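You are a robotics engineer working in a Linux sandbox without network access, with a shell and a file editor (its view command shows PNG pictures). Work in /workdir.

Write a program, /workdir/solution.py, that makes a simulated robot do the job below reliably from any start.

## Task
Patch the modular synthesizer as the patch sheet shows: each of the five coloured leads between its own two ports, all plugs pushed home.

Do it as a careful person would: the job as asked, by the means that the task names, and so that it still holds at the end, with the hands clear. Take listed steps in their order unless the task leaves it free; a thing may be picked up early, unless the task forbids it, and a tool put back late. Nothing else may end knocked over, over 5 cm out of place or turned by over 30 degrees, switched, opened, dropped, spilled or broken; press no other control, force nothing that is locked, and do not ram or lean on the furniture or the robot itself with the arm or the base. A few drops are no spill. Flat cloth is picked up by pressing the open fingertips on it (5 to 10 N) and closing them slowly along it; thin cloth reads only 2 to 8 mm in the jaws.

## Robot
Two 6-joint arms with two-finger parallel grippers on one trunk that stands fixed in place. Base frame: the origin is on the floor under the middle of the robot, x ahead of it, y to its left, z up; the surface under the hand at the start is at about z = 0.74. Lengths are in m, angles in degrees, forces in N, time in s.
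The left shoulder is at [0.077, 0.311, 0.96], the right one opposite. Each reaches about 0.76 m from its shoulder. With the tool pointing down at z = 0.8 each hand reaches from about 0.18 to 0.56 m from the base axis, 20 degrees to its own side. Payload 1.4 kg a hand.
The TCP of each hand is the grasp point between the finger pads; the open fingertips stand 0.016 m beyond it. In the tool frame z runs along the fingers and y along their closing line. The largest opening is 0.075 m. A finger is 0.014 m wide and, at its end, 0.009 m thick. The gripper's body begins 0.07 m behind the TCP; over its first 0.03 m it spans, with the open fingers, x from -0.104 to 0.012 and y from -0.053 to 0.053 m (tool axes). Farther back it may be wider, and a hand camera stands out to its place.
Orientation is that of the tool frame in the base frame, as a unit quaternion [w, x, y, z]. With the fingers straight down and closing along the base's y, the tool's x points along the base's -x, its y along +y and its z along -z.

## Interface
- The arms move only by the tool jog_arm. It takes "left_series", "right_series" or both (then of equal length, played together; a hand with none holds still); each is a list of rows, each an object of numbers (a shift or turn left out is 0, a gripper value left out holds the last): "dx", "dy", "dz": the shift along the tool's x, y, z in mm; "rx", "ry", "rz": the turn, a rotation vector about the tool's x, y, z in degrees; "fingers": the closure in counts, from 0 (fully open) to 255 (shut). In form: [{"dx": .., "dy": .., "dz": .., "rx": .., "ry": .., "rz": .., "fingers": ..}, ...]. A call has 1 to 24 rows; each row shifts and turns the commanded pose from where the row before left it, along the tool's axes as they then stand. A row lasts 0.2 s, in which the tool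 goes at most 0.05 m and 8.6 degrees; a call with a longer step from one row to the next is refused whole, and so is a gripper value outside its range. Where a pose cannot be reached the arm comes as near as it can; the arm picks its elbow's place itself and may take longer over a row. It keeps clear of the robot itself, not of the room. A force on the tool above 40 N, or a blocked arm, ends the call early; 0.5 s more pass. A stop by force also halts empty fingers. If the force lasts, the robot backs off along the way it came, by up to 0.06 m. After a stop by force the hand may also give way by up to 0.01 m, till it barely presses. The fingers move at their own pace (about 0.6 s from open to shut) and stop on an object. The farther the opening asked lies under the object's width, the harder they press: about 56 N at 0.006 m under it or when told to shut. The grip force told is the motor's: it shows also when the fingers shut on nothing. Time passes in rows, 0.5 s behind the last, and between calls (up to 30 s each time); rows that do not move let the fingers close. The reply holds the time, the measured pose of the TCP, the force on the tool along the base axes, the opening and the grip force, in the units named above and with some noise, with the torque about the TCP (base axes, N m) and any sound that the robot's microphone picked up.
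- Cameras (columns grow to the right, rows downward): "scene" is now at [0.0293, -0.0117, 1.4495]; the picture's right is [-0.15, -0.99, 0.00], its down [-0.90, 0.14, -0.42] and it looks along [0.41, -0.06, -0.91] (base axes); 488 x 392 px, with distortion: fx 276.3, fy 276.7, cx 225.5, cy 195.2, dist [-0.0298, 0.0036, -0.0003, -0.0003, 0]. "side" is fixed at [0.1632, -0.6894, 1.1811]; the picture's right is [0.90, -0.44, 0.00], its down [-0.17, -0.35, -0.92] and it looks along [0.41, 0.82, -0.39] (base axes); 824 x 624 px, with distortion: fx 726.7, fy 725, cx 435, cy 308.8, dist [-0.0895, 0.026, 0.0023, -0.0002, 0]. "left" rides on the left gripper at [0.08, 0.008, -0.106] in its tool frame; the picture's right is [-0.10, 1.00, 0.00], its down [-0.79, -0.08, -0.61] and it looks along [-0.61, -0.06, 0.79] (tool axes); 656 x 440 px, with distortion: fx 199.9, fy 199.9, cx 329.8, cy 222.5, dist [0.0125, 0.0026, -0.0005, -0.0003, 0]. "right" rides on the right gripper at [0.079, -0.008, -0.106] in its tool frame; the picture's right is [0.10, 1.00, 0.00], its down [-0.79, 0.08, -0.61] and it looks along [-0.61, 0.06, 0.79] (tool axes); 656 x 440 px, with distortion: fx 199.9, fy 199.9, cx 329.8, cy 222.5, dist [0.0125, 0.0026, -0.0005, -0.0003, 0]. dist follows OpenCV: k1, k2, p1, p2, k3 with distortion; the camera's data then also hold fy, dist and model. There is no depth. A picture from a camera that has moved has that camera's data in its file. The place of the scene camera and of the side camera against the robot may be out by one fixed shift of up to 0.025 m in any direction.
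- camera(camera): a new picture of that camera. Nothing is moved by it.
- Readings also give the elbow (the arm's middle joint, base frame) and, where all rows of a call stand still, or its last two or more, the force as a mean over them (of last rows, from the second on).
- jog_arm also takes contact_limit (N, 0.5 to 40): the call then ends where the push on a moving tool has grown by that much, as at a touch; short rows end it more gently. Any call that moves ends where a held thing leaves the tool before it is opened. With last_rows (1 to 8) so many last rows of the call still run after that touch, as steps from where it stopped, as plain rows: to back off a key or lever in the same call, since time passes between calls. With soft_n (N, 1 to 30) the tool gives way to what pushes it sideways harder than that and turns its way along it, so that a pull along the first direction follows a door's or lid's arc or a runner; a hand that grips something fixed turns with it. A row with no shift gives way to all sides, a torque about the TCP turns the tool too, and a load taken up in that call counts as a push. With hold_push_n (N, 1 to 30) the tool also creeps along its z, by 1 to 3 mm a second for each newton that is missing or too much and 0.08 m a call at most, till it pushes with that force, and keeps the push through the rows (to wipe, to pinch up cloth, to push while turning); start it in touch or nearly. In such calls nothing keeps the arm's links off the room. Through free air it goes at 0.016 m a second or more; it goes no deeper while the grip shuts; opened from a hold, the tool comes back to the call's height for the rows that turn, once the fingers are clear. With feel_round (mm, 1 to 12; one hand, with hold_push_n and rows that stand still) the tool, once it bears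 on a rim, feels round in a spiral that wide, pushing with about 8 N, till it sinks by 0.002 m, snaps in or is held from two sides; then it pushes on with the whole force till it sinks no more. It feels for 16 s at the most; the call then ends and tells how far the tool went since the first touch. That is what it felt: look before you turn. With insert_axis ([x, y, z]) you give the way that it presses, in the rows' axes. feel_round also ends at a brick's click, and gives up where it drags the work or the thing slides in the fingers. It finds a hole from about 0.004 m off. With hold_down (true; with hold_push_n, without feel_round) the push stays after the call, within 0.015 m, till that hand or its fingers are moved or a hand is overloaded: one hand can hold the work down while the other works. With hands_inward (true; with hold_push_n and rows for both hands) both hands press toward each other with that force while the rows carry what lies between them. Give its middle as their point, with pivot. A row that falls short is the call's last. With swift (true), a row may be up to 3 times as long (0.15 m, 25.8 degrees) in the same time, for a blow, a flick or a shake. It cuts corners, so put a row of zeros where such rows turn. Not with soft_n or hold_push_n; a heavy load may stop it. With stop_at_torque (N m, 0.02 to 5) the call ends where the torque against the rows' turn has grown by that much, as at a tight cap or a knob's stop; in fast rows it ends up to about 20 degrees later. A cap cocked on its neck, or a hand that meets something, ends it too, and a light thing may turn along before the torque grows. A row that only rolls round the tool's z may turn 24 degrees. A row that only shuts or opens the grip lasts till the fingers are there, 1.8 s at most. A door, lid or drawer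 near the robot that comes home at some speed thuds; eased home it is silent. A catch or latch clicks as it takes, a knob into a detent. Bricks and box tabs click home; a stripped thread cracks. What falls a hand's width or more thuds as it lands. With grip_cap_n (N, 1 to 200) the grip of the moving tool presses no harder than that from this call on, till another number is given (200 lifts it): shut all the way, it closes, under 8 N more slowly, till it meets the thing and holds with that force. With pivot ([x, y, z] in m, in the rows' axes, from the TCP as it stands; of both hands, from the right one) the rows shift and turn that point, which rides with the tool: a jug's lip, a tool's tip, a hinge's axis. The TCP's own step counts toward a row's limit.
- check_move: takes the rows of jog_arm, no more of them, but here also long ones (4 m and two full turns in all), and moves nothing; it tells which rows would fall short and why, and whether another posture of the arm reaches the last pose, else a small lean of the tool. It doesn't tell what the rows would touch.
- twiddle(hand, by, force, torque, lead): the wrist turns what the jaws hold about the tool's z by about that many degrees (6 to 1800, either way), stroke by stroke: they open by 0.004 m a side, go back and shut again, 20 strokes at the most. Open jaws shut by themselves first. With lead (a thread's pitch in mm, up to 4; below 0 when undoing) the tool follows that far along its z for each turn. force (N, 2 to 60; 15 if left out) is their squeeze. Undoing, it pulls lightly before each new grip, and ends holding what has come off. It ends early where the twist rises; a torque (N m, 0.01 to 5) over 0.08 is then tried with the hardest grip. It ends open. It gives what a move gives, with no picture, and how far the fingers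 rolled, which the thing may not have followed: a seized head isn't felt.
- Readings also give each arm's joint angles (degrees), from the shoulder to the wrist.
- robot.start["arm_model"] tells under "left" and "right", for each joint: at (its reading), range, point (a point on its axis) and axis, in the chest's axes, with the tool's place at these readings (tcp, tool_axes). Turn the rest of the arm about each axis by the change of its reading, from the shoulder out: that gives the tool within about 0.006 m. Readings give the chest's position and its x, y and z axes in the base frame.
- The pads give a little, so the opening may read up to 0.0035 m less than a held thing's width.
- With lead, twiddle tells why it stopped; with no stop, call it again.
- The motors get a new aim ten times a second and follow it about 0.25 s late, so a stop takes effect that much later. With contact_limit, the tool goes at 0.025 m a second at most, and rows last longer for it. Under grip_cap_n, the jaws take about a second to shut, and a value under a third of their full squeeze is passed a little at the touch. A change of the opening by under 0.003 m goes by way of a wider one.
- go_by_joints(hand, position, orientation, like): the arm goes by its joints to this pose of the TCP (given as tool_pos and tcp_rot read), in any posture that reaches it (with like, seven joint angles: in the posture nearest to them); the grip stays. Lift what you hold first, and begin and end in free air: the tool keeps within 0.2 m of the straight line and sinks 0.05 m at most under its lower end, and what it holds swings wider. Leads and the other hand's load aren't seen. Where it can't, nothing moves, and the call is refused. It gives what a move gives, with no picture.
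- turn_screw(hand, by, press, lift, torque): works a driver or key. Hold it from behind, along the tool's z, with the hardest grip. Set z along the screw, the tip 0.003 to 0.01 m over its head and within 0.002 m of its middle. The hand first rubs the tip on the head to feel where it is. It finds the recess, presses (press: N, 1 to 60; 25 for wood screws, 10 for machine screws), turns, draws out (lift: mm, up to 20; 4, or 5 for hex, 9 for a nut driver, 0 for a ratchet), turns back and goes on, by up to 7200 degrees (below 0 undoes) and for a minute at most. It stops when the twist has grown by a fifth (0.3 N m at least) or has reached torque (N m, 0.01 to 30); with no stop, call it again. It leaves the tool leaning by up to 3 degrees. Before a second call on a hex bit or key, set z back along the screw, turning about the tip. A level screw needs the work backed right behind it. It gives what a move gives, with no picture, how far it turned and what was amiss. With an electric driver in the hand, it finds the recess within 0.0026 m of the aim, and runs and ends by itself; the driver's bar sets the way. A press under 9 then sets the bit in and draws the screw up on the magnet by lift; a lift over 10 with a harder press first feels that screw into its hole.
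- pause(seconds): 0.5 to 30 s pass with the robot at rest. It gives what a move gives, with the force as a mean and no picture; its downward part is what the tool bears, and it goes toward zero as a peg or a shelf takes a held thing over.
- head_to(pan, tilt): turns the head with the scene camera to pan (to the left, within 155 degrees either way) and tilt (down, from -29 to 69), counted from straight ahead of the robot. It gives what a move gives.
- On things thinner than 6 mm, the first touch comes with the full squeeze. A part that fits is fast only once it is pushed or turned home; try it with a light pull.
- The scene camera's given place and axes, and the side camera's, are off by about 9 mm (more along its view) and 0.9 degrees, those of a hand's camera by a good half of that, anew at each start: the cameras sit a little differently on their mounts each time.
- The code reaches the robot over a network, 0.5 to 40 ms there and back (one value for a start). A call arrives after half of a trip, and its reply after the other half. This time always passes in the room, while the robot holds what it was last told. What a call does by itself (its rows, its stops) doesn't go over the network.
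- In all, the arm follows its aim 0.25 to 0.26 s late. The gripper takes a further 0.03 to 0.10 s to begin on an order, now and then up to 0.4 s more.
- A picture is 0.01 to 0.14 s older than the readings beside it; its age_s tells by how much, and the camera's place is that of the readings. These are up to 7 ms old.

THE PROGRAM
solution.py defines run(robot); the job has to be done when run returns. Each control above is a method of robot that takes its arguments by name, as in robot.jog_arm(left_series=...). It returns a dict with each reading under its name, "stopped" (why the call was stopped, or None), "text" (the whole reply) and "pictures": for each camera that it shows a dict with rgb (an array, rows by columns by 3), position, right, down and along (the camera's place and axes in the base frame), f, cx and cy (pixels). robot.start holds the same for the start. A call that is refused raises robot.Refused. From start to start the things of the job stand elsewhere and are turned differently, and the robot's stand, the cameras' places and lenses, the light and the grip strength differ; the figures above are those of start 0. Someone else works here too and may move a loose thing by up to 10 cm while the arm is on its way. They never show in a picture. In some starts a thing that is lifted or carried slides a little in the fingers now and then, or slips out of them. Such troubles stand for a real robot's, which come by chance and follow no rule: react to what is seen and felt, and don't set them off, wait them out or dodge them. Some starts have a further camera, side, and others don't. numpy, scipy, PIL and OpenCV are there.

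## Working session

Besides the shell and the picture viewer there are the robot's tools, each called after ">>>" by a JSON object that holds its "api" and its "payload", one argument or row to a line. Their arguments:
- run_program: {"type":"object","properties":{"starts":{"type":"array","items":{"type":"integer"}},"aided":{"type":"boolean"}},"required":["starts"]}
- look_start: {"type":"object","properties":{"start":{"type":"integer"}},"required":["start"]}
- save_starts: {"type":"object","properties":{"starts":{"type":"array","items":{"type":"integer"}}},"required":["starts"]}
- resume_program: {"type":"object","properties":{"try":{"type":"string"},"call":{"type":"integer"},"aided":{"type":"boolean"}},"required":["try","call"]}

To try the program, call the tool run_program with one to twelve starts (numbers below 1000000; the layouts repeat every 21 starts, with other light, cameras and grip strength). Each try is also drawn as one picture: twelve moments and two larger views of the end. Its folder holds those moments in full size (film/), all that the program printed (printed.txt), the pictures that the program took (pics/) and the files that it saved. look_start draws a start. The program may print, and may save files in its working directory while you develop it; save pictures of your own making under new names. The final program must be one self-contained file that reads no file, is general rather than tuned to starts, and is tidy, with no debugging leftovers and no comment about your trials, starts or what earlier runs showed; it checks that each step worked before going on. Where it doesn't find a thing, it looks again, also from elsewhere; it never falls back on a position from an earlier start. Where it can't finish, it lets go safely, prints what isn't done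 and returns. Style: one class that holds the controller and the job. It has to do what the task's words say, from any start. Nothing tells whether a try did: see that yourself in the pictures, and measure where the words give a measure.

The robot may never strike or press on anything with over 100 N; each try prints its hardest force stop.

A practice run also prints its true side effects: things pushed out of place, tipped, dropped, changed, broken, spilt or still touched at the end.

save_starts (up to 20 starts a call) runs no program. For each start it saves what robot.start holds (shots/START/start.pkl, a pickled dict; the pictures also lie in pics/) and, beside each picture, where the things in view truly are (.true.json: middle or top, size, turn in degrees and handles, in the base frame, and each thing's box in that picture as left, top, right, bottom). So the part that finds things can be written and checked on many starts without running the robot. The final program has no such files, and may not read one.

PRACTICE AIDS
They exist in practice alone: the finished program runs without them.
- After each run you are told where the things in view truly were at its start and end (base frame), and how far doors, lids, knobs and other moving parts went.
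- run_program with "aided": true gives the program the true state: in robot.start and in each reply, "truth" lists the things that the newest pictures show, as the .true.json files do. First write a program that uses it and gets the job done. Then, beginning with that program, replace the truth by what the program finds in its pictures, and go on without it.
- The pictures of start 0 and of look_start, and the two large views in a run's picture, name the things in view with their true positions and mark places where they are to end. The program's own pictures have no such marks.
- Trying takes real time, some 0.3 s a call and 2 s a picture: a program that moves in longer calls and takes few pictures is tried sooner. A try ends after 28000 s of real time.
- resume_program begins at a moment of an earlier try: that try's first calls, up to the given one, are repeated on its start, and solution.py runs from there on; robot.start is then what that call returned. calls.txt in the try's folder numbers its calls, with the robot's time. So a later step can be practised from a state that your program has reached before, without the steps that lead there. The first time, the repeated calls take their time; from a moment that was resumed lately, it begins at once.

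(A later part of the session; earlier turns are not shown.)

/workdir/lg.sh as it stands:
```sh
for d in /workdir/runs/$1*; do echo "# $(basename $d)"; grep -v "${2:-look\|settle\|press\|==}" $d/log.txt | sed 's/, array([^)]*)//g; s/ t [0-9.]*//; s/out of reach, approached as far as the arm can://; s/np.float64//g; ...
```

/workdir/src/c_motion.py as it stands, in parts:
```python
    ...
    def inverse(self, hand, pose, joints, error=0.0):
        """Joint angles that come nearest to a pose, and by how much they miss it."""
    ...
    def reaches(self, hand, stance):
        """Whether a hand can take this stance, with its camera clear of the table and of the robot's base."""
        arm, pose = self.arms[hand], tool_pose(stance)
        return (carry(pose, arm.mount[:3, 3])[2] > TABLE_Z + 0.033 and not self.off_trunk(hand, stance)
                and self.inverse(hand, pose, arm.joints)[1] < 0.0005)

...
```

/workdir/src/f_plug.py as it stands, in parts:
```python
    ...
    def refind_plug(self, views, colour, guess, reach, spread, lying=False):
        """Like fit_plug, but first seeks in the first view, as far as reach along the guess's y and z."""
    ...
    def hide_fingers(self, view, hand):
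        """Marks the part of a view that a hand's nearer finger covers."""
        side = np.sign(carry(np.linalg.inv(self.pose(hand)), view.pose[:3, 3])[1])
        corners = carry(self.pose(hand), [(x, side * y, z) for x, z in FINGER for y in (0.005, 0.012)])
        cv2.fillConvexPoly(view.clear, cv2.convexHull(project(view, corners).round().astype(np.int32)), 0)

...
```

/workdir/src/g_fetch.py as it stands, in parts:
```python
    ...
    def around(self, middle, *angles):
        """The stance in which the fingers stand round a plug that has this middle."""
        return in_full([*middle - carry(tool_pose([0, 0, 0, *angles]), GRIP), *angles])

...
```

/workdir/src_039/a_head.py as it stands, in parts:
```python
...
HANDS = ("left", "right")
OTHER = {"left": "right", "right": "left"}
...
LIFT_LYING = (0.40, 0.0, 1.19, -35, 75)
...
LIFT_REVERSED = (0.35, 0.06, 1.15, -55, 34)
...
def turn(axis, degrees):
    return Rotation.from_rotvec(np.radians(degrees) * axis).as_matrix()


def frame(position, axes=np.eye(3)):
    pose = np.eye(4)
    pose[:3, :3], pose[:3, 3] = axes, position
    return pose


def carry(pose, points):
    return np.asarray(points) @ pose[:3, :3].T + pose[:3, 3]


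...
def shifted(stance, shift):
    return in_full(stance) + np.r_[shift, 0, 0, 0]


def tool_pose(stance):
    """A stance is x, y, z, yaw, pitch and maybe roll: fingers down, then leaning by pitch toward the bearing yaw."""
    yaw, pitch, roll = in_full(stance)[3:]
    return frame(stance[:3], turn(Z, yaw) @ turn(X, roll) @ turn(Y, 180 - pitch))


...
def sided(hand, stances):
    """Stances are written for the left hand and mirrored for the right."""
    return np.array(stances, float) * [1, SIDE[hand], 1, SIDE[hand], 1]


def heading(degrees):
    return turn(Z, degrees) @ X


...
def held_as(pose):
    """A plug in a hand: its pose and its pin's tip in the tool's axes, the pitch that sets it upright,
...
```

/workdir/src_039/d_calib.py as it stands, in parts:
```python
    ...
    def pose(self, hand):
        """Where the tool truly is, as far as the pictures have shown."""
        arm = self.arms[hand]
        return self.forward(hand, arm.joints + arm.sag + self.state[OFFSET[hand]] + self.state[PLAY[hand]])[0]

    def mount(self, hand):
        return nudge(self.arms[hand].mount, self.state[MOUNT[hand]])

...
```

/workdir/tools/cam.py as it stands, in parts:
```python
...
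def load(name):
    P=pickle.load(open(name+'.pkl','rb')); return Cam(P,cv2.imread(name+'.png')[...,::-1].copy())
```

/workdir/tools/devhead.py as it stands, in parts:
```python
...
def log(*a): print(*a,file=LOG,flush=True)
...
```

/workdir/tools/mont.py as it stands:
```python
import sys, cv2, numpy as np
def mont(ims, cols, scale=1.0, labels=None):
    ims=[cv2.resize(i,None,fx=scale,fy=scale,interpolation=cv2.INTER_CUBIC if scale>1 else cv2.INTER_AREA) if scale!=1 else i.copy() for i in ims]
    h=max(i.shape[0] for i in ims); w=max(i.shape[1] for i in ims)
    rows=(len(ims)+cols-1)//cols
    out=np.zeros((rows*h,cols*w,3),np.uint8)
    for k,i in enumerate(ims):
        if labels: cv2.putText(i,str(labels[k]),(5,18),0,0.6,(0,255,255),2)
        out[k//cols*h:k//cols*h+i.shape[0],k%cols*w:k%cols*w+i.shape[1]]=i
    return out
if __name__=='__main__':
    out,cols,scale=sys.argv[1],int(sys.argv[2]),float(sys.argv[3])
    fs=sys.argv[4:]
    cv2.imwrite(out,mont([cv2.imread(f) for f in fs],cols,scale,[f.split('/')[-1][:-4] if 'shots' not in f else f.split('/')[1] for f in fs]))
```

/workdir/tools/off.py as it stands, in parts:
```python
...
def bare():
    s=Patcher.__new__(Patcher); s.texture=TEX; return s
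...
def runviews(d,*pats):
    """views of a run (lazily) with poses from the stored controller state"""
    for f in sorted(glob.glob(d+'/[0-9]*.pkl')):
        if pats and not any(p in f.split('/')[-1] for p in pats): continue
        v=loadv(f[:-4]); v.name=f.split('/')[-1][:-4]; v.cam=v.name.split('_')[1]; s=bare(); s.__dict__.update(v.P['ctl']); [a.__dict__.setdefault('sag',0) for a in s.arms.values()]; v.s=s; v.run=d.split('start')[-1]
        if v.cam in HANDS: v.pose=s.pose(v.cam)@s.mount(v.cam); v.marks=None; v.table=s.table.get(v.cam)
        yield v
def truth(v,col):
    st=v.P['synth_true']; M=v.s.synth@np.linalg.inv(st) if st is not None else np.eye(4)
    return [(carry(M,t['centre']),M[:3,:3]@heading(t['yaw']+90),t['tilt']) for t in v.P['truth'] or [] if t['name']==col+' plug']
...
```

```bash
cd /workdir; grep -n "advance\|SETBACK\|FAULT\|STOP" runs/040_start137/log.txt | tail -50; grep -n -B12 -A6 "STOP" runs/040_start145/log.txt | cut -c1-170
```

```text
288:== advance white 352 513.8
312:== advance white 373 538.9
329:== advance blue 391 555.9
339:== advance blue 402 570.0
347:== advance blue 416 592.4
348:== advance blue 420 612.7
349:FAULT hang2 right
351:SETBACK 422 the right hand lost its plug
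352:== advance blue 430 619.4
362:== advance blue 443 635.7
409:SETBACK 482 the dangling blue plug was not caught
410:== advance blue 490 706.1
420:== advance blue 500 720.1
433:== advance blue 517 748.2
434:== advance blue 521 768.6
443:== advance blue 534 785.3
479:SETBACK 582 the blue plug does not stand in FILTER LOW
481:== advance blue 591 842.0
514:SETBACK 631 the dangling blue plug was not caught
515:== advance blue 639 909.2
525:== advance blue 649 925.6
581:SETBACK 713 the dangling blue plug was not caught
582:== advance blue 721 1041.6
592:== advance blue 732 1057.8
655:SETBACK 806 the dangling blue plug was not caught
656:== advance blue 814 1194.9
678:== advance blue 834 1226.7
718:SETBACK 880 the dangling blue plug was not caught
719:== advance blue 888 1321.1
729:== advance blue 901 1340.9
770:SETBACK 950 the dangling blue plug was not caught
771:== advance blue 958 1446.4
781:== advance blue 968 1463.9
886:SETBACK 1115 the dangling blue plug was not caught
887:== advance blue 1123 1676.4
897:== advance blue 1133 1691.4
939:SETBACK 1173 the dangling blue plug was not caught
940:== advance blue 1181 1770.7
956:== advance blue 1206 1809.8
966:== advance blue 1217 1827.7
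1051:SETBACK 1339 the dangling blue plug was not caught
1052:== advance blue 1347 2015.8
1066:== advance blue 1360 2032.7
1163:SETBACK 1493 the dangling blue plug was not caught
1164:== advance blue 1501 2238.2
1178:== advance blue 1514 2258.4
1265:SETBACK 1641 the dangling blue plug was not caught
1266:== advance blue 1649 2455.0
1288:== advance blue 1670 2486.0
1375:SETBACK 1786 the dangling blue plug was not caught
36-hanging 017_right_52 0.0 None err -
37-  look 018_right_54 33 1.4 [ 0.6 -0.6 -0.4]
38-hanging 018_right_54 0.23 [-35.  19.  18.] err [-47.    1.5  55.7] tilt 25/7
39-  look 019_right_56 17 1.2 [-0.7 -0.5  0.2]
40-hanging 019_right_56 0.0 None err -
41-  look 020_right_58 27 0.7 [ 0.6 -0.9 -0.6]
42-hanging 020_right_58 0.38 [ 25.   6. -45.] err [19.8 18.1 -9.2] tilt 14/6
43-  look 021_right_60 16 2.8 [-1.6 -0.1  0.5]
44-hanging 021_right_60 0.54 [  1. -15. -32.] err [-1.2 -6.9  5.5] tilt 8/5
45-  look 022_right_62 None -1.0 [0. 0. 0.]
46-refind 022_right_62 [0.43] moved 4.7 err [-5.9  0.3  2.6] tilt 6/5
47-  settle right [ 4.  -3.6  4.6] -> [-0.6 -1.  -0.7] 1
48:  STOP 64 stopped in row 1 (right hand): the held thing left the tool; the commanded pose is now the measured one
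49-grasp right 0.0 MISSED
50-  look 023_right_68 32 1.1 [ 0.1 -0.4 -0.3]
51-hanging 023_right_68 0.56 [  3.  -0. -36.] err [0.7 0.6 1. ] tilt 4/4
52-catch [66. 61.  0.]
53-  look 024_right_70 None -1.0 [0. 0. 0.]
54-refind 024_right_70 [0.46] moved 2.1 err [-0.3  1.2  0.3] tilt 3/4
--
223-  look 074_left_258 36 1.4 [-0.3 -0.8  0.4]
224-lying 074_left_258 [('[-0.4 -1.7 -0.5] tilt 90/90', 0.69)]
225-  look 075_right_259 21 2.7 [ 1.3  1.1 -1.4]
226-lying 075_right_259 [('[-3.4  0.7 -1.5] tilt 90/82', 0.6)]
227-  look 076_left_261 10 2.3 [1.  0.7 0.1]
228-lying 076_left_261 [('[-1.9 -3.2 -0.5] tilt 90/90', 0.62)]
229-  look 077_right_262 6 2.0 [ 0.2 -0.5  1.2]
230-lying 077_right_262 [('[-1.2  0.5 -1.5] tilt 90/82', 0.49)]
231-chosen left 180 0 20 0.25 [364. 150.] 152
232-  look 078_left_265 9 0.9 [-0.1 -0.8 -0.4]
233-refind 078_left_265 [0.61] moved 1.0 err [-1.5 -1.7 -0.3] tilt 90/90
234-  settle left [0.5 0.  2.5] -> [ 0.3 -0.6 -0.1] 1
235:  STOP 269 stopped in row 1 (left hand): the force on the tool passed its limit at 40 N (the readings are from after the stop); the commanded pose is now the mea
236-grasp left 0.0 MISSED
237-SETBACK 269 the left hand missed the green plug
238-== advance green 277 389.8
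239-  look 081_left_279 19 0.1 [ 0.4 -0.2  0.2]
240-lying 081_left_279 [('[-2.  -1.8 -0.5] tilt 90/90', 0.63)]
241-  look 082_right_280 23 1.0 [ 0.1 -0.5  0.7]
```

```bash
cd /workdir; ls runs/040_start145 | grep -v "pkl\|png"; sed -n '262,272p' runs/040_start145/calls.txt | cut -c1-260; grep -n "hardest\|force" runs/040_start145/printed.txt | head; sed -n 236,262p runs/040_start145/log.txt | cut -c1-150; cat v/m.py v/c.py; ls runs/040_start145/07[6-9]*.png runs/040_start145/08[0-2]*.png
```

```text
calls.txt
film
log.txt
pics
printed.txt
solution.py
262 372.2 s camera
263 374.8 s jog_arm
264 376.7 s jog_arm
265 376.8 s camera
266 378.7 s jog_arm
267 379.4 s jog_arm
268 382.4 s jog_arm
269 383.3 s jog_arm
270 383.4 s camera
271 383.4 s camera
272 384.6 s jog_arm
grasp left 0.0 MISSED
SETBACK 269 the left hand missed the green plug
== advance green 277 389.8
  look 081_left_279 19 0.1 [ 0.4 -0.2  0.2]
lying 081_left_279 [('[-2.  -1.8 -0.5] tilt 90/90', 0.63)]
  look 082_right_280 23 1.0 [ 0.1 -0.5  0.7]
lying 082_right_280 [('[-2.1  0.5 -1.5] tilt 90/81', 0.59)]
  look 083_left_282 25 1.1 [-0.4 -0.3  0.5]
lying 083_left_282 []
  look 084_right_283 35 1.8 [0.  2.  0.6]
lying 084_right_283 []
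  look 085_left_285 34 0.8 [-0.3 -1.   0. ]
lying 085_left_285 [('[-1.6 -1.1 -0.5] tilt 90/90', 0.7)]
  look 086_right_286 21 1.6 [ 1.   0.5 -1.2]
lying 086_right_286 [('[-2.6  1.  -1.5] tilt 90/81', 0.6)]
  look 087_left_288 9 1.3 [ 0.8  0.8 -0.2]
lying 087_left_288 [('[-1.9 -2.9 -0.5] tilt 90/90', 0.61)]
  look 088_right_289 None -1.0 [0. 0. 0.]
lying 088_right_289 [('[-1.3 -0.4 -1.5] tilt 90/81', 0.45)]
chosen right 0 0 8 0.72 [ 371. -133.] -87
  look 089_right_292 25 1.2 [ 0.6 -0.1  0.5]
refind 089_right_292 [0.55] moved 0.3 err [-2.   0.3 -1.6] tilt 90/81
  settle right [0.8 1.9 3.8] -> [-0.4 -0.9 -1. ] 1
SETBACK 295 something lies under the fingers beside the green plug
  > 301 right hand out of reach, approached as far as the arm can: row 1 (row 1: the arm can't take that pose from this posture; short by 
== advance green 304 421.6
  look 092_left_306 20 1.4 [0.4 0.7 0. ]
import cv2,numpy as np,glob,sys
sys.path.insert(0,'/workdir/tools')
from mont import mont
d='/workdir/runs/'+sys.argv[1]+'/'
fs=sum([sorted(glob.glob(d+p+'*.png')) for p in sys.argv[2:]],[])
ims=[cv2.resize(cv2.imread(f),(600,420),interpolation=cv2.INTER_AREA) for f in fs]
ims=[i[::-1,::-1].copy() if '_left_' in f or '_right_' in f else i for i,f in zip(ims,fs)]
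im=mont(ims,2 if len(ims)<5 else 3,1 if len(ims)<5 else 0.85,[f.split('/')[-1][:-4] for f in fs])
cv2.imwrite('/workdir/v/a.png',(255*(im/255)**0.7).astype(np.uint8))
import cv2,numpy as np,sys,glob
d='/workdir/runs/'+sys.argv[1]+'/'
def c(a):
    n,*r=a.split(':'); f=glob.glob(d+n+'*.png')[0]; im=cv2.imread(f)
    if '_left_' in f or '_right_' in f:
        im=im[::-1,::-1]; x0=int(r[0]) if r else 200; im=im[20:320,x0:x0+260]
    im=cv2.resize(im.copy(),(390,450),interpolation=cv2.INTER_CUBIC)
    im=(255*(im/255)**0.55).astype(np.uint8); cv2.putText(im,f.split('/')[-1][:-4],(4,16),0,.5,(0,255,255),1); return im
ims=[c(a) for a in sys.argv[2:]]
while len(ims)%4 and len(ims)>4: ims.append(np.zeros_like(ims[0]))
cv2.imwrite('/workdir/v/a.png',np.vstack([np.hstack(ims[i:i+4]) for i in range(0,len(ims),4)]))
runs/040_start145/076_left_261.png
runs/040_start145/077_right_262.png
runs/040_start145/078_left_265.png
runs/040_start145/079_side_setback.png
runs/040_start145/080_scene_setback.png
runs/040_start145/081_left_279.png
runs/040_start145/082_right_280.png
```

```bash
cd /workdir; sed -n 362,480p runs/040_start137/log.txt | grep -v "look\|settle" | sed 's/np.float64//g; s/\[ */[/g' | cut -c1-110 | tr '\n' '|' | tr -s ' ' | cut -c1-4500
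```

```text
== advance blue 443 635.7|hanging 095_left_449 0.57 [-5. 6. -5.] err [-0.2 -0.9 0.5] tilt 34/35|rehang False [0.4 -0. 1.19 35. 75. 0. ]|hanging 096_left_451 0.57 [-4. 7. -5.] err [-0.1 -0.7 1.4] tilt 34/35|rehang False [0.4 -0. 1.19 35. 75. 0. ]|hanging 097_left_453 0.59 [-4. 6. -5.] err [-0.2 -1.3 1.2] tilt 34/35|rehang False [0.4 -0. 1.19 35. 75. 0. ]|hanging 098_left_455 0.57 [-4. 6. -5.] err [-0.3 -1.3 1. ] tilt 34/35|rehang False [0.4 -0. 1.19 35. 75. 0. ]|hanging 099_left_457 0.54 [-4. 6. -6.] err [-0.2 -1.4 0.4] tilt 34/35|rehang False [0.4 -0. 1.19 35. 75. 0. ]|hanging 100_left_459 0.56 [-4. 6. -5.] err [0. -1.3 1.1] tilt 34/35|rehang False [0.4 -0. 1.19 35. 75. 0. ]|hanging 101_left_461 0.54 [-4. 5. -5.] err [-0.1 -2. 0.8] tilt 34/35|rehang False [0.4 -0. 1.19 35. 75. 0. ]|hanging 102_left_463 0.59 [-4. 5. -5.] err [0.1 -2.3 0.8] tilt 34/35|rehang False [0.4 -0. 1.19 35. 75. 0. ]|hanging 103_left_465 0.58 [-4. 6. -5.] err [0.1 -1.1 1. ] tilt 34/35|rehang False [0.4 -0. 1.19 35. 75. 0. ]|hanging 104_left_467 0.6 [-4. 7. -4.] err [-0. -0.7 1.8] tilt 34/35|rehang False [0.4 -0. 1.19 35. 75. 0. ]|hanging 105_left_469 0.6 [-4. 6. -5.] err [-0. -1.5 1.4] tilt 34/35|rehang False [0.4 -0. 1.19 35. 75. 0. ]|hanging 106_left_471 0.59 [-4. 6. -5.] err [0.1 -1.7 1. ] tilt 34/35|rehang False [0.4 -0. 1.19 35. 75. 0. ]|hanging 107_left_473 0.57 [-4. 5. -5.] err [0.1 -1.8 0.7] tilt 34/35|rehang False [0.4 -0. 1.19 35. 75. 0. ]|hanging 108_left_475 0.56 [-4. 5. -5.] err [0.1 -1.8 0.7] tilt 34/35|rehang False [0.4 -0. 1.19 35. 75. 0. ]|hanging 109_left_477 0.62 [-4. 6. -5.] err [0.1 -1. 1.3] tilt 34/35|rehang False [0.4 -0. 1.19 35. 75. 0. ]|SETBACK 482 the dangling blue plug was not caught|== advance blue 490 706.1|lying 112_left_492 [('[-3.1 -1.4 -0.5] tilt 90/90',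 0.68)]|lying 113_right_493 [('[-3.2 -1.9 -0.5] tilt 90/90', 0.73), ('[1.1 -1.3 -0.5] tilt 90/90', 0.78)]|chosen right 0 0 20 -0.03 [347. -121.] -31|refind 114_right_496 [0.63] moved 0.1 err [1.1 -1.2 -0.5] tilt 90/90|grasp right 0.0096 [0.4 -0. 11.1] -70.2|== advance blue 500 720.1|hanging 116_left_507 0.33 [12. -11. -2.] err [0.7 2.5 1.8] tilt 24/33|hanging 117_left_509 0.27 [15. -12. -3.] err [3.4 1. 0.8] tilt 17/33|hanging 118_left_511 0.47 [15. -17. -2.] err [4.4 -3.7 1.6] tilt 31/33|catch [-52. 70. -29.]|refind 119_left_513 [0.46] moved 2.4 err [3.9 -1.4 0.9] tilt 36/33|grasp left 0.0098 [2.8 0. 14.1] 56.6|== advance blue 517 748.2|== advance blue 521 768.6|hanging 121_right_527 0.6 [-34. -8. -38.] err [-0. -1.3 1.1] tilt 11/11|catch [66. 66. 0.]|refind 122_right_529 [0.53] moved 1.6 err [-0.8 1. 0.7] tilt 11/11|grasp right 0.0098 [3.8 -0. 12.2] 56.2|== advance blue 534 785.3|refind 124_right_538 [0.38 0.25] moved 0.6 err [4.7 -2.1 -0.2] tilt 7/18|held left [1.9 0. 14.2] 57.4|refind 124_right_538 [0.38 0.28] moved 0.8 err [-1.3 -1.3 0.4] tilt 3/4|held right [3.9 0.2 12.9] 56.4|refind 125_left_540 [0.44] moved 0.1 err [7.1 -0.3 -0.4] tilt 1/20|held left [1.9 0.1 14.4] 57.4|refind 126_left_542 [0.34] moved 1.7 err [7. 0.4 1.2] tilt 1/21|held left [1.9 -0.1 14.5] 57.4| peck [0. 0.] [-3.6 -0.2 -2.1]| press 8 [-3.8 -1.7 -3.6]| press 12 [-4. -2.2 -5.1]| peck [1.8 0.1] [-1.5 -0.4 -2.9]| press 8 [-1.7 -0.1 -4.5]| press 12 [-1.4 -0. -5.7]| peck [3.1 0.8] [-1.7 1.8 -3.8]| press 8 [-2. 0.4 -5. ]| press 12 [-2.1 0.1 -6.5]| peck [4.4 -0.3] [0.6 -0.2 -5. ]| press 8 [-0.4 -1.7 -6.1]| press 12 [0.1 -0.8 -8. ]|hole left True 4| block 573 row 5 (left hand): | press 18 [10.8 -1.7 -4.9]| press 4 [6.2 0.8 -10.8]| press 0 [6. -1.7 -9.3]|grasp left 0.0014 MISSED|SETBACK 582 the blue plug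 does not stand in FILTER LOW| drawn left [0. -0. 0.]|
```

```bash
cd /workdir; python v/m.py 040_start145 078 079 080 081
```

```text
(no output)
```

View /workdir/v/a.png

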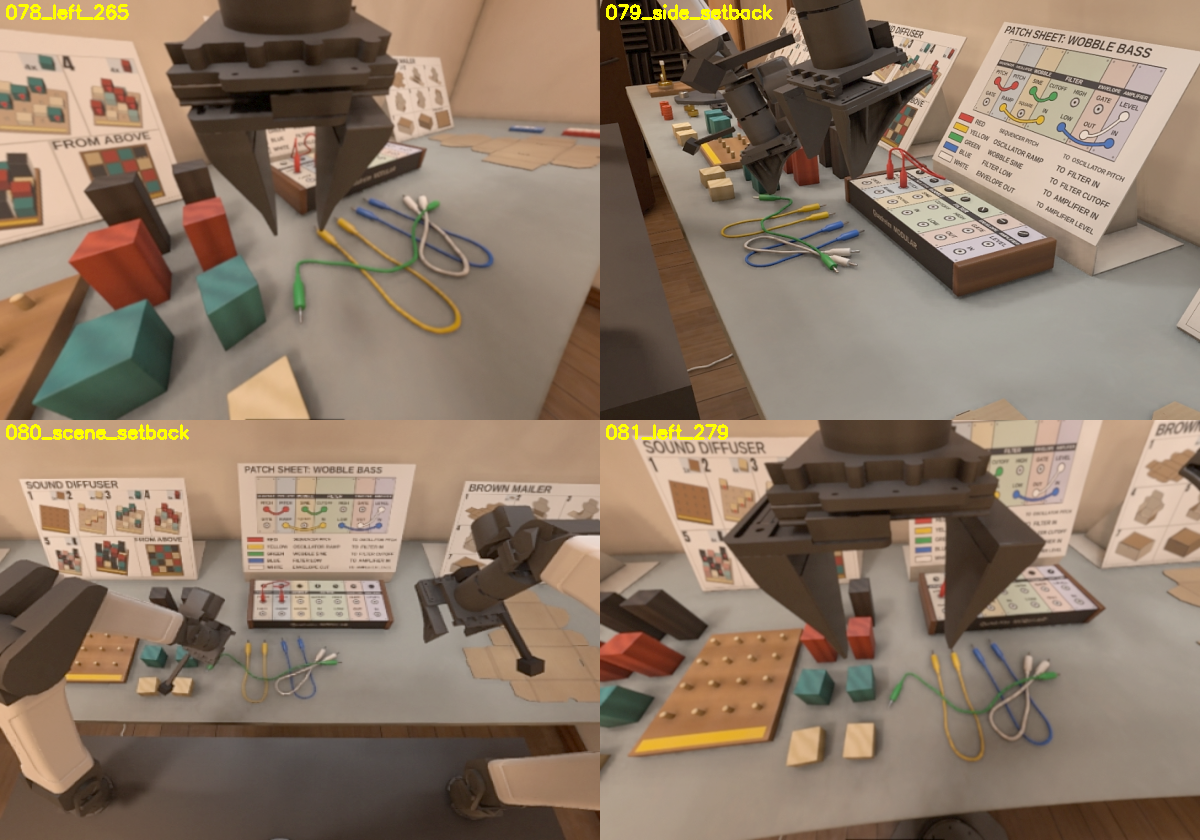

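```bash
cd /workdir; cat tools/off.py; cat tools/rep.py; ls runs/040_start137/ctl_*.pkl | tr '\n' ' '
```

```text
import sys,glob,pickle,json,time,numpy as np,cv2
sys.path.insert(0,'/workdir/tools')
from mont import mont
np.set_printoptions(precision=4,suppress=True,linewidth=200)
exec(''.join(open(f).read() for f in sorted(glob.glob('/workdir/src/[a-y]_*.py'))))
TEX=draw_panel()
def loadv(name):
    P=pickle.load(open(name+'.pkl','rb')); P['rgb']=cv2.imread(name+'.png')[...,::-1].copy(); v=make_view(P); v.P=P; return v
def bare():
    s=Patcher.__new__(Patcher); s.texture=TEX; return s
def show(rgb,g=0.7): return np.ascontiguousarray((255*rgb.clip(0,1)**g).astype(np.uint8)[...,::-1])
def fmt(t): return f"{(t[:3]*1000).round(1)} {np.degrees(t[3:]).round(2)}"
class Rb: pass
def fresh(start):
    r=Rb(); r.start=pickle.load(open(f'/workdir/shots/{start}/start.pkl','rb')); return Patcher(r)
def runviews(d,*pats):
    """views of a run (lazily) with poses from the stored controller state"""
    for f in sorted(glob.glob(d+'/[0-9]*.pkl')):
        if pats and not any(p in f.split('/')[-1] for p in pats): continue
        v=loadv(f[:-4]); v.name=f.split('/')[-1][:-4]; v.cam=v.name.split('_')[1]; s=bare(); s.__dict__.update(v.P['ctl']); [a.__dict__.setdefault('sag',0) for a in s.arms.values()]; v.s=s; v.run=d.split('start')[-1]
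        if v.cam in HANDS: v.pose=s.pose(v.cam)@s.mount(v.cam); v.marks=None; v.table=s.table.get(v.cam)
        yield v
def truth(v,col):
    st=v.P['synth_true']; M=v.s.synth@np.linalg.inv(st) if st is not None else np.eye(4)
    return [(carry(M,t['centre']),M[:3,:3]@heading(t['yaw']+90),t['tilt']) for t in v.P['truth'] or [] if t['name']==col+' plug']
def crop(v,plug,agree=None,edges=None,r=36,z=4):
    px,n=outline(v,plug[:3,3],plug[:3,2]); c=np.round(project(v,plug[:3,3])).astype(int)
    im=cv2.copyMakeBorder(show(v.rgb),200,200,200,200,0)[c[1]+200-r-12:c[1]+200+r+12,c[0]+200-r:c[0]+200+r]
    if im.shape[:2]!=(2*r+24,2*r): return np.zeros(((2*r+24)*z,2*r*z,3),np.uint8)
    im=cv2.resize(im,None,fx=z,fy=z,interpolation=cv2.INTER_CUBIC)
    for k,p in enumerate(px):
        q=((p-c+(r,r+12)+.5)*z-.5).round().astype(int); cv2.circle(im,tuple(map(int,q)),1,(0,255,0) if agree is None or agree[k]>.25 else (255,0,255),-1)
    return im[::-1,::-1].copy()
def rep(p,*pairs):
    p='/workdir/'+p; s=open(p).read()
    for a,b in pairs:
        assert s.count(a)==1,(p,a,s.count(a)); s=s.replace(a,b)
    open(p,'w').write(s)
def between(p,a,b,new):
    p='/workdir/'+p; s=open(p).read(); i=s.index(a); j=s.index(b,i+1) if b else len(s); open(p,'w').write(s[:i]+new+s[j:])
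runs/040_start137/ctl_112.pkl runs/040_start137/ctl_1123.pkl runs/040_start137/ctl_1133.pkl runs/040_start137/ctl_1181.pkl runs/040_start137/ctl_1200.pkl runs/040_start137/ctl_1206.pkl runs/040_start137/ctl_1217.pkl runs/040_start137/ctl_123.pkl runs/040_start137/ctl_13.pkl runs/040_start137/ctl_1347.pkl runs/040_start137/ctl_136.pkl runs/040_start137/ctl_1360.pkl runs/040_start137/ctl_148.pkl runs/040_start137/ctl_1501.pkl runs/040_start137/ctl_1514.pkl runs/040_start137/ctl_159.pkl runs/040_start137/ctl_164.pkl runs/040_start137/ctl_1649.pkl runs/040_start137/ctl_1670.pkl runs/040_start137/ctl_175.pkl runs/040_start137/ctl_203.pkl runs/040_start137/ctl_219.pkl runs/040_start137/ctl_228.pkl runs/040_start137/ctl_23.pkl runs/040_start137/ctl_242.pkl runs/040_start137/ctl_246.pkl runs/040_start137/ctl_258.pkl runs/040_start137/ctl_279.pkl runs/040_start137/ctl_312.pkl runs/040_start137/ctl_325.pkl runs/040_start137/ctl_336.pkl runs/040_start137/ctl_340.pkl runs/040_start137/ctl_352.pkl runs/040_start137/ctl_36.pkl runs/040_start137/ctl_373.pkl runs/040_start137/ctl_391.pkl runs/040_start137/ctl_40.pkl runs/040_start137/ctl_402.pkl runs/040_start137/ctl_416.pkl runs/040_start137/ctl_420.pkl runs/040_start137/ctl_430.pkl runs/040_start137/ctl_443.pkl runs/040_start137/ctl_490.pkl runs/040_start137/ctl_50.pkl runs/040_start137/ctl_500.pkl runs/040_start137/ctl_517.pkl runs/040_start137/ctl_521.pkl runs/040_start137/ctl_534.pkl runs/040_start137/ctl_591.pkl runs/040_start137/ctl_639.pkl runs/040_start137/ctl_64.pkl runs/040_start137/ctl_649.pkl runs/040_start137/ctl_721.pkl runs/040_start137/ctl_732.pkl runs/040_start137/ctl_74.pkl runs/040_start137/ctl_814.pkl runs/040_start137/ctl_834.pkl runs/040_start137/ctl_888.pkl runs/040_start137/ctl_901.pkl runs/040_start137/ctl_94.pkl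 runs/040_start137/ctl_958.pkl runs/040_start137/ctl_968.pkl 
```

```bash
cd /workdir; cat > /tmp/cov.py <<'E'
exec(open('/workdir/tools/off.py').read())
import re
s=bare(); s.__dict__.update(pickle.load(open('/workdir/runs/040_start137/ctl_443.pkl','rb')))
# taker=left; which (yaw,pitch,roll) are reachable round a hanging plug
hand='left'
s.arms[hand].joints=s.inverse(hand,tool_pose([0.33,0.05,0.9,-52,55]),s.arms[hand].joints)[0]
for name,mid in (('first',(0.372,-0.014,0.875)),('second',(0.368,-0.02,0.818))):
  print(name)
  for pitch in (45,53,62,70,80,90):
    row=[]
    for yaw in (-100,-85,-66,-52,-40,-25,-10):
        ok=[r for r in range(-45,46,15) if all(s.reaches(hand,shifted(s.around(np.array(mid),yaw,pitch,r),-b*heading(yaw))) for b in (0,.05))]
        row.append(f"{yaw}:{min(ok)}..{max(ok)}" if ok else f"{yaw}:-")
    print(pitch,' '.join(row))
# holder=right yaw range
h='right'
for nm,st in (('lying',LIFT_LYING),('upright',(0.34,0.07,1.08,-55,27)),('rev',LIFT_REVERSED)):
    b=sided(h,st); j=s.inverse(h,tool_pose(b),s.arms[h].joints)[0]; s.arms[h].joints=j
    print(nm,[a for a in range(-120,121,15) if s.reaches(h,[*b[:3],b[3]-a,b[4]])])
E
timeout 500 python /tmp/cov.py; sed -n '481,1400p' runs/040_start137/log.txt | grep "advance\|rehang\|catch\|grasp\|SETB" | cut -c1-60 | uniq -c | sed 's/  */ /g' | tr '\n' '|' | cut -c1-3500
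```

```text
first
45 -100:-30..45 -85:-45..45 -66:-45..45 -52:-45..45 -40:-45..45 -25:-45..30 -10:0..30
53 -100:-30..45 -85:-45..45 -66:-45..45 -52:-45..45 -40:-45..45 -25:- -10:-
62 -100:-30..45 -85:-45..45 -66:-45..45 -52:-45..45 -40:-45..45 -25:- -10:-
70 -100:-45..45 -85:-45..45 -66:-45..45 -52:-45..45 -40:-45..45 -25:30..45 -10:-
80 -100:-45..45 -85:-45..45 -66:-45..15 -52:-30..15 -40:-15..15 -25:0..45 -10:-
90 -100:- -85:- -66:- -52:- -40:- -25:- -10:-
second
45 -100:-30..45 -85:-45..45 -66:-45..45 -52:-45..45 -40:-45..45 -25:- -10:-
53 -100:-30..45 -85:-45..45 -66:-45..45 -52:-45..45 -40:-45..45 -25:- -10:-
62 -100:-45..45 -85:-45..45 -66:-45..45 -52:-45..45 -40:-45..45 -25:- -10:-
70 -100:-45..45 -85:-45..30 -66:-45..30 -52:-45..30 -40:-30..45 -25:- -10:-
80 -100:-45..45 -85:-45..-45 -66:- -52:- -40:- -25:- -10:-
90 -100:- -85:- -66:- -52:- -40:- -25:- -10:-
lying [-60, -45, -30, -15, 0, 15, 30, 45]
upright [-30, -15, 0, 15, 30, 45, 60]
rev [0, 15, 30]
 1 == advance blue 591 842.0| 1 SETBACK 631 the dangling blue plug was not caught| 1 == advance blue 639 909.2| 1 grasp right 0.0096 [ 1. 0. 10.2] 110.1| 1 == advance blue 649 925.6| 1 catch [-52. 55. -41.]| 1 rehang False [ 0.35 -0.06 1.15 55. 34. 0. ]| 1 catch [-85. 53. -33.]| 1 grasp left 0.0 MISSED| 1 catch [-66. 60. -37.]| 1 catch [-85. 60. -32.]| 1 catch [-85. 55. -35.]| 1 catch [-85. 53. -36.]| 1 catch [-52. 53. -38.]| 1 SETBACK 713 the dangling blue plug was not caught| 1 == advance blue 721 1041.6| 1 grasp right 0.0101 [ 1.6 -0. 10.1] 110.2| 1 == advance blue 732 1057.8| 1 catch [-52. 55. -41.]| 1 catch [-85. 53. -35.]| 1 catch [-85. 53. -34.]| 1 grasp left 0.0001 MISSED| 1 catch [-66. 57. -40.]| 1 catch [-85. 53. -37.]| 1 grasp left 0.0001 MISSED| 1 catch [-40. 53. -35.]| 1 catch [-52. 61. -35.]| 1 catch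 [-66. 59. -37.]| 1 catch [-85. 65. -40.]| 1 SETBACK 806 the dangling blue plug was not caught| 1 == advance blue 814 1194.9| 1 grasp left 0.0097 [ 0.9 0. 11.5] 110.0| 1 == advance blue 834 1226.7| 1 catch [ 52. 65. -36.]| 2 rehang False [ 0.35 0.06 1.15 -55. 34. 0. ]| 1 catch [ 66. 61. -37.]| 1 SETBACK 880 the dangling blue plug was not caught| 1 == advance blue 888 1321.1| 1 grasp left 0.0103 [ 0.8 -0. 10.6] 110.3| 1 == advance blue 901 1340.9| 1 catch [ 85. 65. -45.]| 1 catch [ 85. 66. -43.]| 1 catch [ 85. 65. -45.]| 1 SETBACK 950 the dangling blue plug was not caught| 1 == advance blue 958 1446.4| 1 grasp left 0.0099 [-1.3 0. 13. ] -70.1| 1 == advance blue 968 1463.9| 1 catch [ 40. 54. -39.]| 1 grasp right 0.0001 MISSED| 2 catch [ 40. 53. -39.]| 1 grasp right 0.0002 MISSED| 1 catch [ 52. 53. -36.]| 1 grasp right 0.0001 MISSED| 1 catch [ 40. 53. -42.]| 1 grasp right 0.0002 MISSED| 1 catch [ 40. 53. -41.]| 1 grasp right 0.0 MISSED| 1 catch [ 40. 53. -41.]| 1 grasp right 0.0 MISSED| 1 catch [ 40. 53. -41.]| 1 grasp right 0.0 MISSED| 1 catch [ 52. 53. -39.]| 1 grasp right 0.0002 MISSED| 1 catch [ 40. 53. -41.]| 1 grasp right 0.0 MISSED| 1 catch [ 40. 53. -41.]| 1 grasp right 0.0001 MISSED| 1 catch [ 40. 53. -41.]| 1 grasp right 0.0 MISSED| 1 catch [ 40. 53. -41.]| 1 grasp right 0.0001 MISSED| 1 catch [ 40. 53. -41.]| 1 grasp right 0.0001 MISSED| 1 catch [ 40. 53. -41.]| 1 grasp right 0.0001 MISSED| 1 SETBACK 1115 the dangling blue plug was not caught| 1 == advance blue 1123 1676.4| 1 grasp left 0.0103 [ 1. 0. 11.4] 110.3| 1 == advance blue 1133 1691.4| 10 rehang False [ 0.35 0.06 1.15 -55. 34. 0. ]| 1 SETBACK 1173 the dangling blue plug was not caught| 1 == advance blue 1181 1770.7| 1 grasp right 0.0098 [ 0.1 -0. 12.4] -70.1| 1 == advance blue 1206 1809.8| 1 grasp right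 0.0101 [-3.5 -0. 8.6] -99.9| 1 == advance blue 1217 1827.7| 1 catch [-52. 59. 24.]| 1 rehang True [ 0.38 -0.03 1.19 10. 75. 0. ]| 1 catch [-40. 53. 38.]| 1 grasp left 0.0 MISSED| 1 catch [-40. 53. 40.]| 1 grasp left 0.0002 MISSED| 1 catch [-40. 53. 40.]| 1 grasp left 0.0 MISSED| 1 catch [-40. 53. 40.]| 1 grasp left 0.0 MISSED| 1 catch [-40. 53. 40.]| 1 grasp left 0.0 MISSED| 1 catch [-40. 53. 39.]| 1 grasp left 0.0001 MISSED| 1 catch [-40. 53. 40.]| 1 grasp left 0.0 MISSED| 1 catch [-40. 53. 40.]| 1 grasp left 0.0001 MISSED| 1 catch [-40. 53. 40.]| 1 grasp left 0.0001 MISSED| 1 catch [-40. 53. 39.]| 1 grasp left 0.0001 MISSED| 1 SETBACK 1339 the dangling blue plug was not caught| 1 == advance blue 1347 2015.8| 1 grasp right 0.0097 [-2.6 -0. 9.6] -81.9| 1 == advance blue 1360 2032.7| 1 rehang True [ 0.4 -0.03 1.19 10. 75. 0. ]| 1 catch [-40. 53. 37.]| 1 grasp lef
```

```bash
cd /workdir; sed -n '781,800p' runs/040_start137/log.txt | cut -c1-120; ls runs/040_start137/*side_setback.png | tr '\n' ' '
```

```text
== advance blue 968 1463.9
  look 261_right_973 11 1.8 [-1.  -0.3  0.4]
  look 262_right_975 28 1.3 [ 0.3 -0.6 -0.4]
hanging 262_right_975 0.61 [30. 13.  1.] err [-0.9 -0.8  2.1] tilt 40/42
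catch [ 40.  54. -39.]
  look 263_right_977 12 6.7 [ 0.3 -0.7  0.4]
refind 263_right_977 [0.36] moved 2.7 err [-8.2 -0.1  2.3] tilt 40/45
  settle right [-2.7 -2.7  0.8] -> [ 0.5  0.  -1. ] 1
grasp right 0.0001 MISSED
  look 264_right_983 14 1.5 [-0.8  0.6 -0.2]
hanging 264_right_983 0.51 [40. 22. -2.] err [ 2.7  8.3 -3. ] tilt 40/42
catch [ 40.  53. -39.]
  look 265_right_985 10 5.7 [ 0.5 -0.8  0.3]
refind 265_right_985 [0.26] moved 9.6 err [-5.3  0.7  2.7] tilt 39/47
  look 266_right_988 21 2.0 [ 0.2 -0.2 -0.4]
hanging 266_right_988 0.55 [38. 13.  3.] err [-2.3 -2.7  0.9] tilt 41/42
catch [ 40.  53. -39.]
  look 267_right_990 12 5.3 [ 0.3 -0.8  0.6]
refind 267_right_990 [0.53] moved 2.6 err [-9.4  0.2  2.7] tilt 39/45
  settle right [-2.9 -2.9 -1.8] -> [ 1.   0.1 -0.1] 1
runs/040_start137/018_side_setback.png runs/040_start137/033_side_setback.png runs/040_start137/089_side_setback.png runs/040_start137/110_side_setback.png runs/040_start137/127_side_setback.png runs/040_start137/145_side_setback.png runs/040_start137/173_side_setback.png runs/040_start137/203_side_setback.png runs/040_start137/232_side_setback.png runs/040_start137/256_side_setback.png runs/040_start137/292_side_setback.png runs/040_start137/313_side_setback.png runs/040_start137/353_side_setback.png runs/040_start137/389_side_setback.png runs/040_start137/423_side_setback.png runs/040_start137/461_side_setback.png 
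```

```bash
cd /workdir; python v/m.py 040_start137 262 263 266 267
```

```text
(no output)
```

View /workdir/v/a.png

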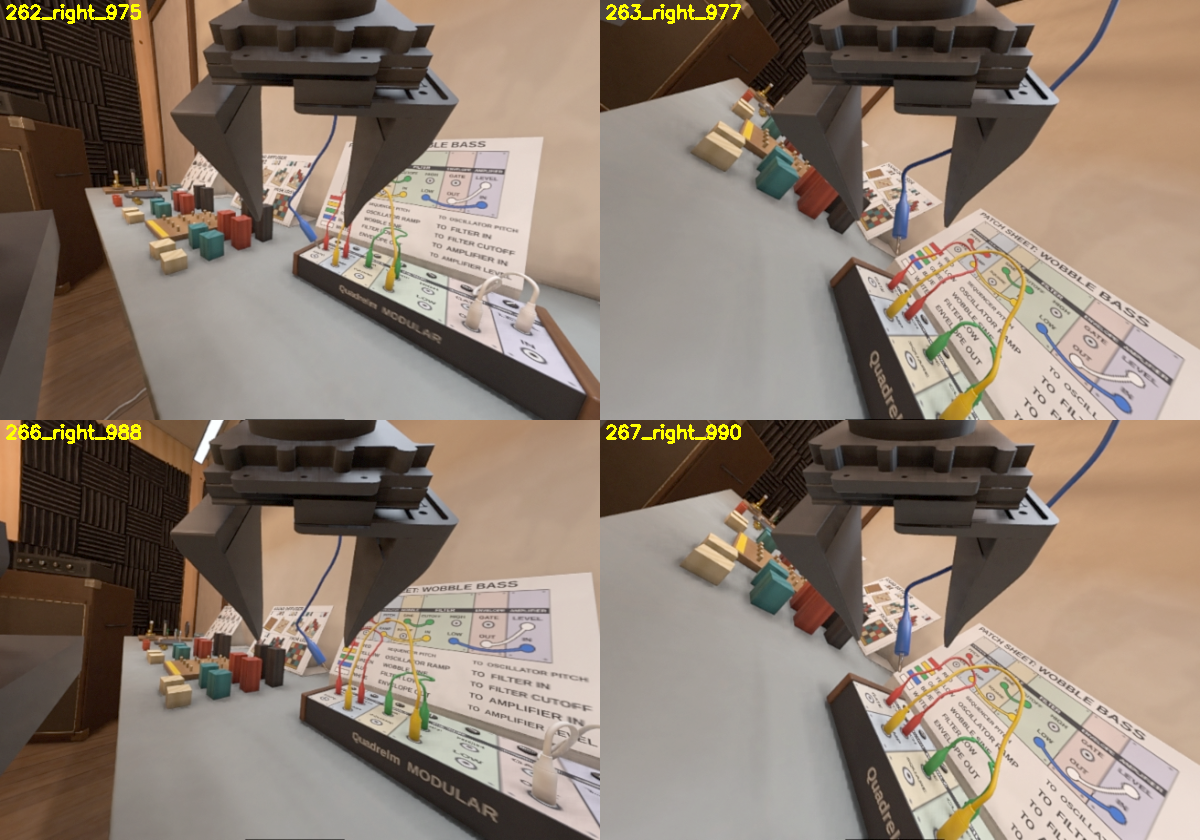

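```bash
cd /workdir; cat > /tmp/sl.py <<'E'
import glob,re
n=0;bad=[]
for f in sorted(glob.glob('/workdir/runs/03[79]_*/log.txt')+glob.glob('/workdir/runs/040_*/log.txt')):
    L=open(f).read().split('\n')
    for i,l in enumerate(L):
        m=re.match(r'refind (\S+) \[([\d. ]+)\] moved \S+ err (\[.*\]) tilt (\d+)/(\d+)',l)
        if m and len(m[2].split())==2:
            n+=1
            if abs(int(m[4])-int(m[5]))>5 or int(m[5])>9: bad.append((f.split('/')[-2],m[1],m[2],m[3],m[4],m[5],L[i+1][5:]))
print(n,len(bad))
for b in bad: print(*b)
E
python /tmp/sl.py | tr -s ' '; grep -h "^catch" runs/03[79]*/log.txt | tr -s ' ' | sort | uniq -c | sort -rn | head -30 | tr '\n' '|'
```

```text
320 26
037_start102 070_right_326 0.2 0.26 [0.2 0.4 4.3] 10 2 right [-1.4 0.2 14.5] 60.2
037_start102 087_right_434 0.41 0.13 [0.8 0.7 1.7] 10 1 left [ 1.7 -0.3 13.3] 58.8
037_start103 017_right_55 0.55 0.21 [1.4 0.8 1.4] 10 1 right [ 1.1 0.3 16.5] 62.4
037_start88 033_right_125 0.53 0.16 [0.1 0.7 0.5] 6 0 left [ 2.7 -0.3 12.1] 60.9
037_start90 079_right_348 0.29 0.24 [-0.5 0.3 1.7] 13 3 left [ 3.8 0.1 11.6] 61.0
037_start99 074_right_302 0.25 0.26 [1. 1.3 1.7] 9 2 right [ 4.1 0. 12.8] 61.7
039_start105 069_right_285 0.29 0.22 [-1.2 -7. -8.1] 9 1 right [ 2.1 0. 13.7] 59.2
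039_start108 110_right_423 0.21 0.14 [-10.6 -2.2 7. ] 10 21 left [ 4.2 0.8 11.1] 66.2
039_start108 110_right_423 0.3 0.17 [-2.5 1.3 8.1] 9 1 right [ 4. 0.2 15.8] 60.7
039_start108 116_right_507 0.22 0.05 [-10.4 -3.6 7.7] 2 21 left [ 3.4 1. 10.9] 65.5
039_start108 122_right_537 0.27 0.05 [-9. -3.1 9.5] 3 22 left [ 4.1 1.3 10.8] 64.7
039_start108 129_right_662 0.3 0.02 [-10.9 -3.4 8.3] 8 23 left [ 4.3 1.3 11.1] 64.0
039_start108 180_right_864 0.38 0.23 [ 0.4 -0.2 0.8] 3 12 left [ 0.7 -0.2 14.4] 57.8
039_start110 065_right_313 0.31 0.1 [-1.5 -2. 0.7] 8 2 left [ 4.2 0.1 10.9] 59.7
039_start110 065_right_313 0.33 0.11 [-1.9 -1.2 -1.6] 8 1 right [ 2.5 0.2 15.4] 59.6
039_start112 065_right_309 0.35 0.17 [-5.3 1.8 1. ] 7 1 left [ 3.1 -0.1 12.8] 57.7
039_start115 069_right_307 0.25 0.24 [ 1.8 -0.2 1.6] 8 0 left [ 3.3 -0.6 12.6] 59.6
040_start126 179_right_552 0.56 0.23 [-0.5 -2. 1.1] 9 1 right [ 1.6 0.1 13.8] 60.9
040_start126 245_right_871 0.29 0.17 [-7.3 -1.8 -0.4] 11 4 left [ 2.8 -0. 12.1] 59.1
040_start128 075_right_224 0.46 0.34 [-1. -1. 0.1] 9 10 right [ 3.5 0.1 14.5] 54.9
040_start131 079_right_304 0.36 0.36 [0.2 0.2 1.3] 10 11 right [-3.3 0.4 15.3] 70.0
040_start132 104_right_430 0.39 0.16 [-0.5 -1.4 0.2] 8 0 left [ 2.6 -0. 14. ] 63.6
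040_start135 110_right_463 0.33 0.17 [-7.1 0.2 -0.2] 12 3 right [ 2.2 0.5 12.7] 59.4
040_start137 124_right_538 0.38 0.25 [ 4.7 -2.1 -0.2] 7 18 left [ 1.9 0. 14.2] 57.4
040_start145 314_right_1051 0.29 0.25 [1.7 1.8 0.8] 11 2 left [ 1.8 0. 14.5] 60.2
040_start145 330_right_1127 0.51 0.18 [-0.2 0.2 1.5] 8 2 right [ 1.5 0.5 16.9] 61.1
      4 catch [-52. 48. -34.]|      3 catch [-52. 47. -34.]|      3 catch [-52. 47. -33.]|      2 catch [-52. 49. -34.]|      2 catch [-52. 48. -33.]|      1 catch [52. 58. 21.]|      1 catch [52. 57. 13.]|      1 catch [-85. 53. -16.]|      1 catch [-66. 58. 0.]|      1 catch [-66. 54. 0.]|      1 catch [-52. 60. -39.]|      1 catch [-52. 59. 11.]|      1 catch [-52. 49. 0.]|      1 catch [-40. 70. -17.]|      1 catch [-40. 65. 0.]|      1 catch [ 85. 70. -29.]|      1 catch [ 52. 61. -11.]|
```

```bash
cd /workdir; cat > /tmp/ms.py <<'E'
exec(open('/workdir/tools/off.py').read())
import re
def case(run,name,col):
    d='/workdir/runs/'+run; k=int(name[:3])
    vs=list(runviews(d,f'{k-1:03d}_left',name)); s=vs[1].s
    views={}
    for v in vs: v.pose=s.pose(v.cam)@s.mount(v.cam); views[v.cam]=v
    for hand in HANDS:
        own,other=views[hand],views[OTHER[hand]]; own.clear[:]=1; other.clear[:]=1; s.hide_fingers(other,hand)
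        arm=s.arms[hand]; guess=s.pose(hand)@arm.held.pose
        tr=min(truth(vs[1],col),key=lambda t:np.linalg.norm(t[0]-guess[:3,3]))
        loc=carry(np.linalg.inv(s.pose(hand)),tr[0])*1000
        out=[]
        for lean in (0,-20,20):
            g=guess@frame([0,0,0],turn(Y,lean))
            P,q=s.refind_plug([own,other],col,g,0.009,[0.004,0.002,0.002,0.05,0.1])
            out.append(f"{lean}: {q.round(2)} sl {held_as(np.linalg.inv(s.pose(hand))@P).slant:.0f} e {1000*np.linalg.norm(P[:3,3]-tr[0]):.0f}")
        print(run,name,hand,'true',loc.round(),round(tr[2]),'est',round(arm.held.slant),'|',' | '.join(out))
case('040_start137','124_right','blue'); case('039_start108','110_right','white'); case('039_start108','116_right','white'); case('039_start108','180_right','blue')
case('037_start102','070_right','white'); case('037_start103','017_right','red'); case('037_start99','074_right','white');case('039_start110','065_right','white')
E
timeout 550 python /tmp/ms.py 2>&1 | tr -s ' '; python v/c.py 040_start137 123 124 123:100 124:320
```

```text
040_start137 124_right left true [ 5. 3. 10.] 18 est 57 | 0: [0.38 0.25] sl 67 e 5 | -20: [0.38 0.2 ] sl 72 e 4 | 20: [0.34 0.05] sl 34 e 2
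040_start137 124_right right true [ 3. 1. 14.] 4 est 56 | 0: [0.52 0.27] sl 57 e 2 | -20: [0.58 0.16] sl 67 e 2 | 20: [0.41 0.16] sl 38 e 4
039_start108 110_right left true [-2. -0. 22.] 21 est 66 | 0: [0.21 0.14] sl 62 e 13 | -20: [0.26 0.09] sl 89 e 11 | 20: [0.3 0.08] sl 40 e 13
039_start108 110_right right true [ 2. -0. 16.] 1 est 61 | 0: [0.29 0.17] sl 65 e 9 | -20: [0.26 0.11] sl 78 e 7 | 20: [0.41 0.11] sl 40 e 6
039_start108 116_right left true [-2. -0. 20.] 21 est 66 | 0: [0.22 0.05] sl 61 e 13 | -20: [0.21 0.04] sl 90 e 11 | 20: [0.33 0.08] sl 37 e 12
039_start108 116_right right true [ 3. 0. 15.] 1 est 61 | 0: [0.34 0.34] sl 60 e 3 | -20: [0.29 0.15] sl 76 e 4 | 20: [0.4 0.18] sl 50 e 2
039_start108 180_right left true [ 2. -0. 14.] 12 est 59 | 0: [0.38 0.23] sl 57 e 1 | -20: [0.45 0.07] sl 76 e 1 | 20: [0.45 0.14] sl 48 e 1
039_start108 180_right right true [ 2. 0. 15.] 3 est 59 | 0: [0.61 0.21] sl 57 e 1 | -20: [0.58 0.14] sl 68 e 2 | 20: [0.41 0.14] sl 43 e 3
037_start102 070_right left true [ 1. -2. 19.] 2 est 62 | 0: [0.39 0.12] sl 64 e 5 | -20: [0.34 0.13] sl 85 e 6 | 20: [0.35 0.09] sl 32 e 10
037_start102 070_right right true [-2. -1. 17.] 2 est 60 | 0: [0.2 0.28] sl 62 e 4 | -20: [0.2 0.25] sl 77 e 5 | 20: [0.19 0.12] sl 41 e 3
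037_start103 017_right left true [ 4. -2. 14.] 1 est 59 | 0: [0.64 0.37] sl 61 e 2 | -20: [0.64 0.17] sl 72 e 3 | 20: [0.46 0.21] sl 40 e 3
037_start103 017_right right true [ 2. -0. 17.] 1 est 60 | 0: [0.55 0.18] sl 70 e 2 | -20: [0.54 0.19] sl 68 e 2 | 20: [0.56 0.5 ] sl 60 e 2
037_start99 074_right left true [ 4. -2. 14.] 1 est 60 | 0: [0.47 0.28] sl 63 e 2 | -20: [0.34 0.19] sl 82 e 4 | 20: [0.38 0.1 ] sl 37 e 2
037_start99 074_right right true [ 5. -1. 13.] 2 est 62 | 0: [0.24 0.25] sl 64 e 2 | -20: [0.29 0.21] sl 71 e 3 | 20: [0.31 0.15] sl 50 e 2
039_start110 065_right left true [ 3. 1. 14.] 2 est 59 | 0: [0.31 0.1 ] sl 66 e 3 | -20: [0.3 0.09] sl 72 e 4 | 20: [0.31 0.2 ] sl 40 e 4
039_start110 065_right right true [ 3. 1. 15.] 1 est 58 | 0: [0.34 0.12] sl 52 e 3 | -20: [0.38 0.15] sl 67 e 1 | 20: [0.36 0.36] sl 60 e 3
```

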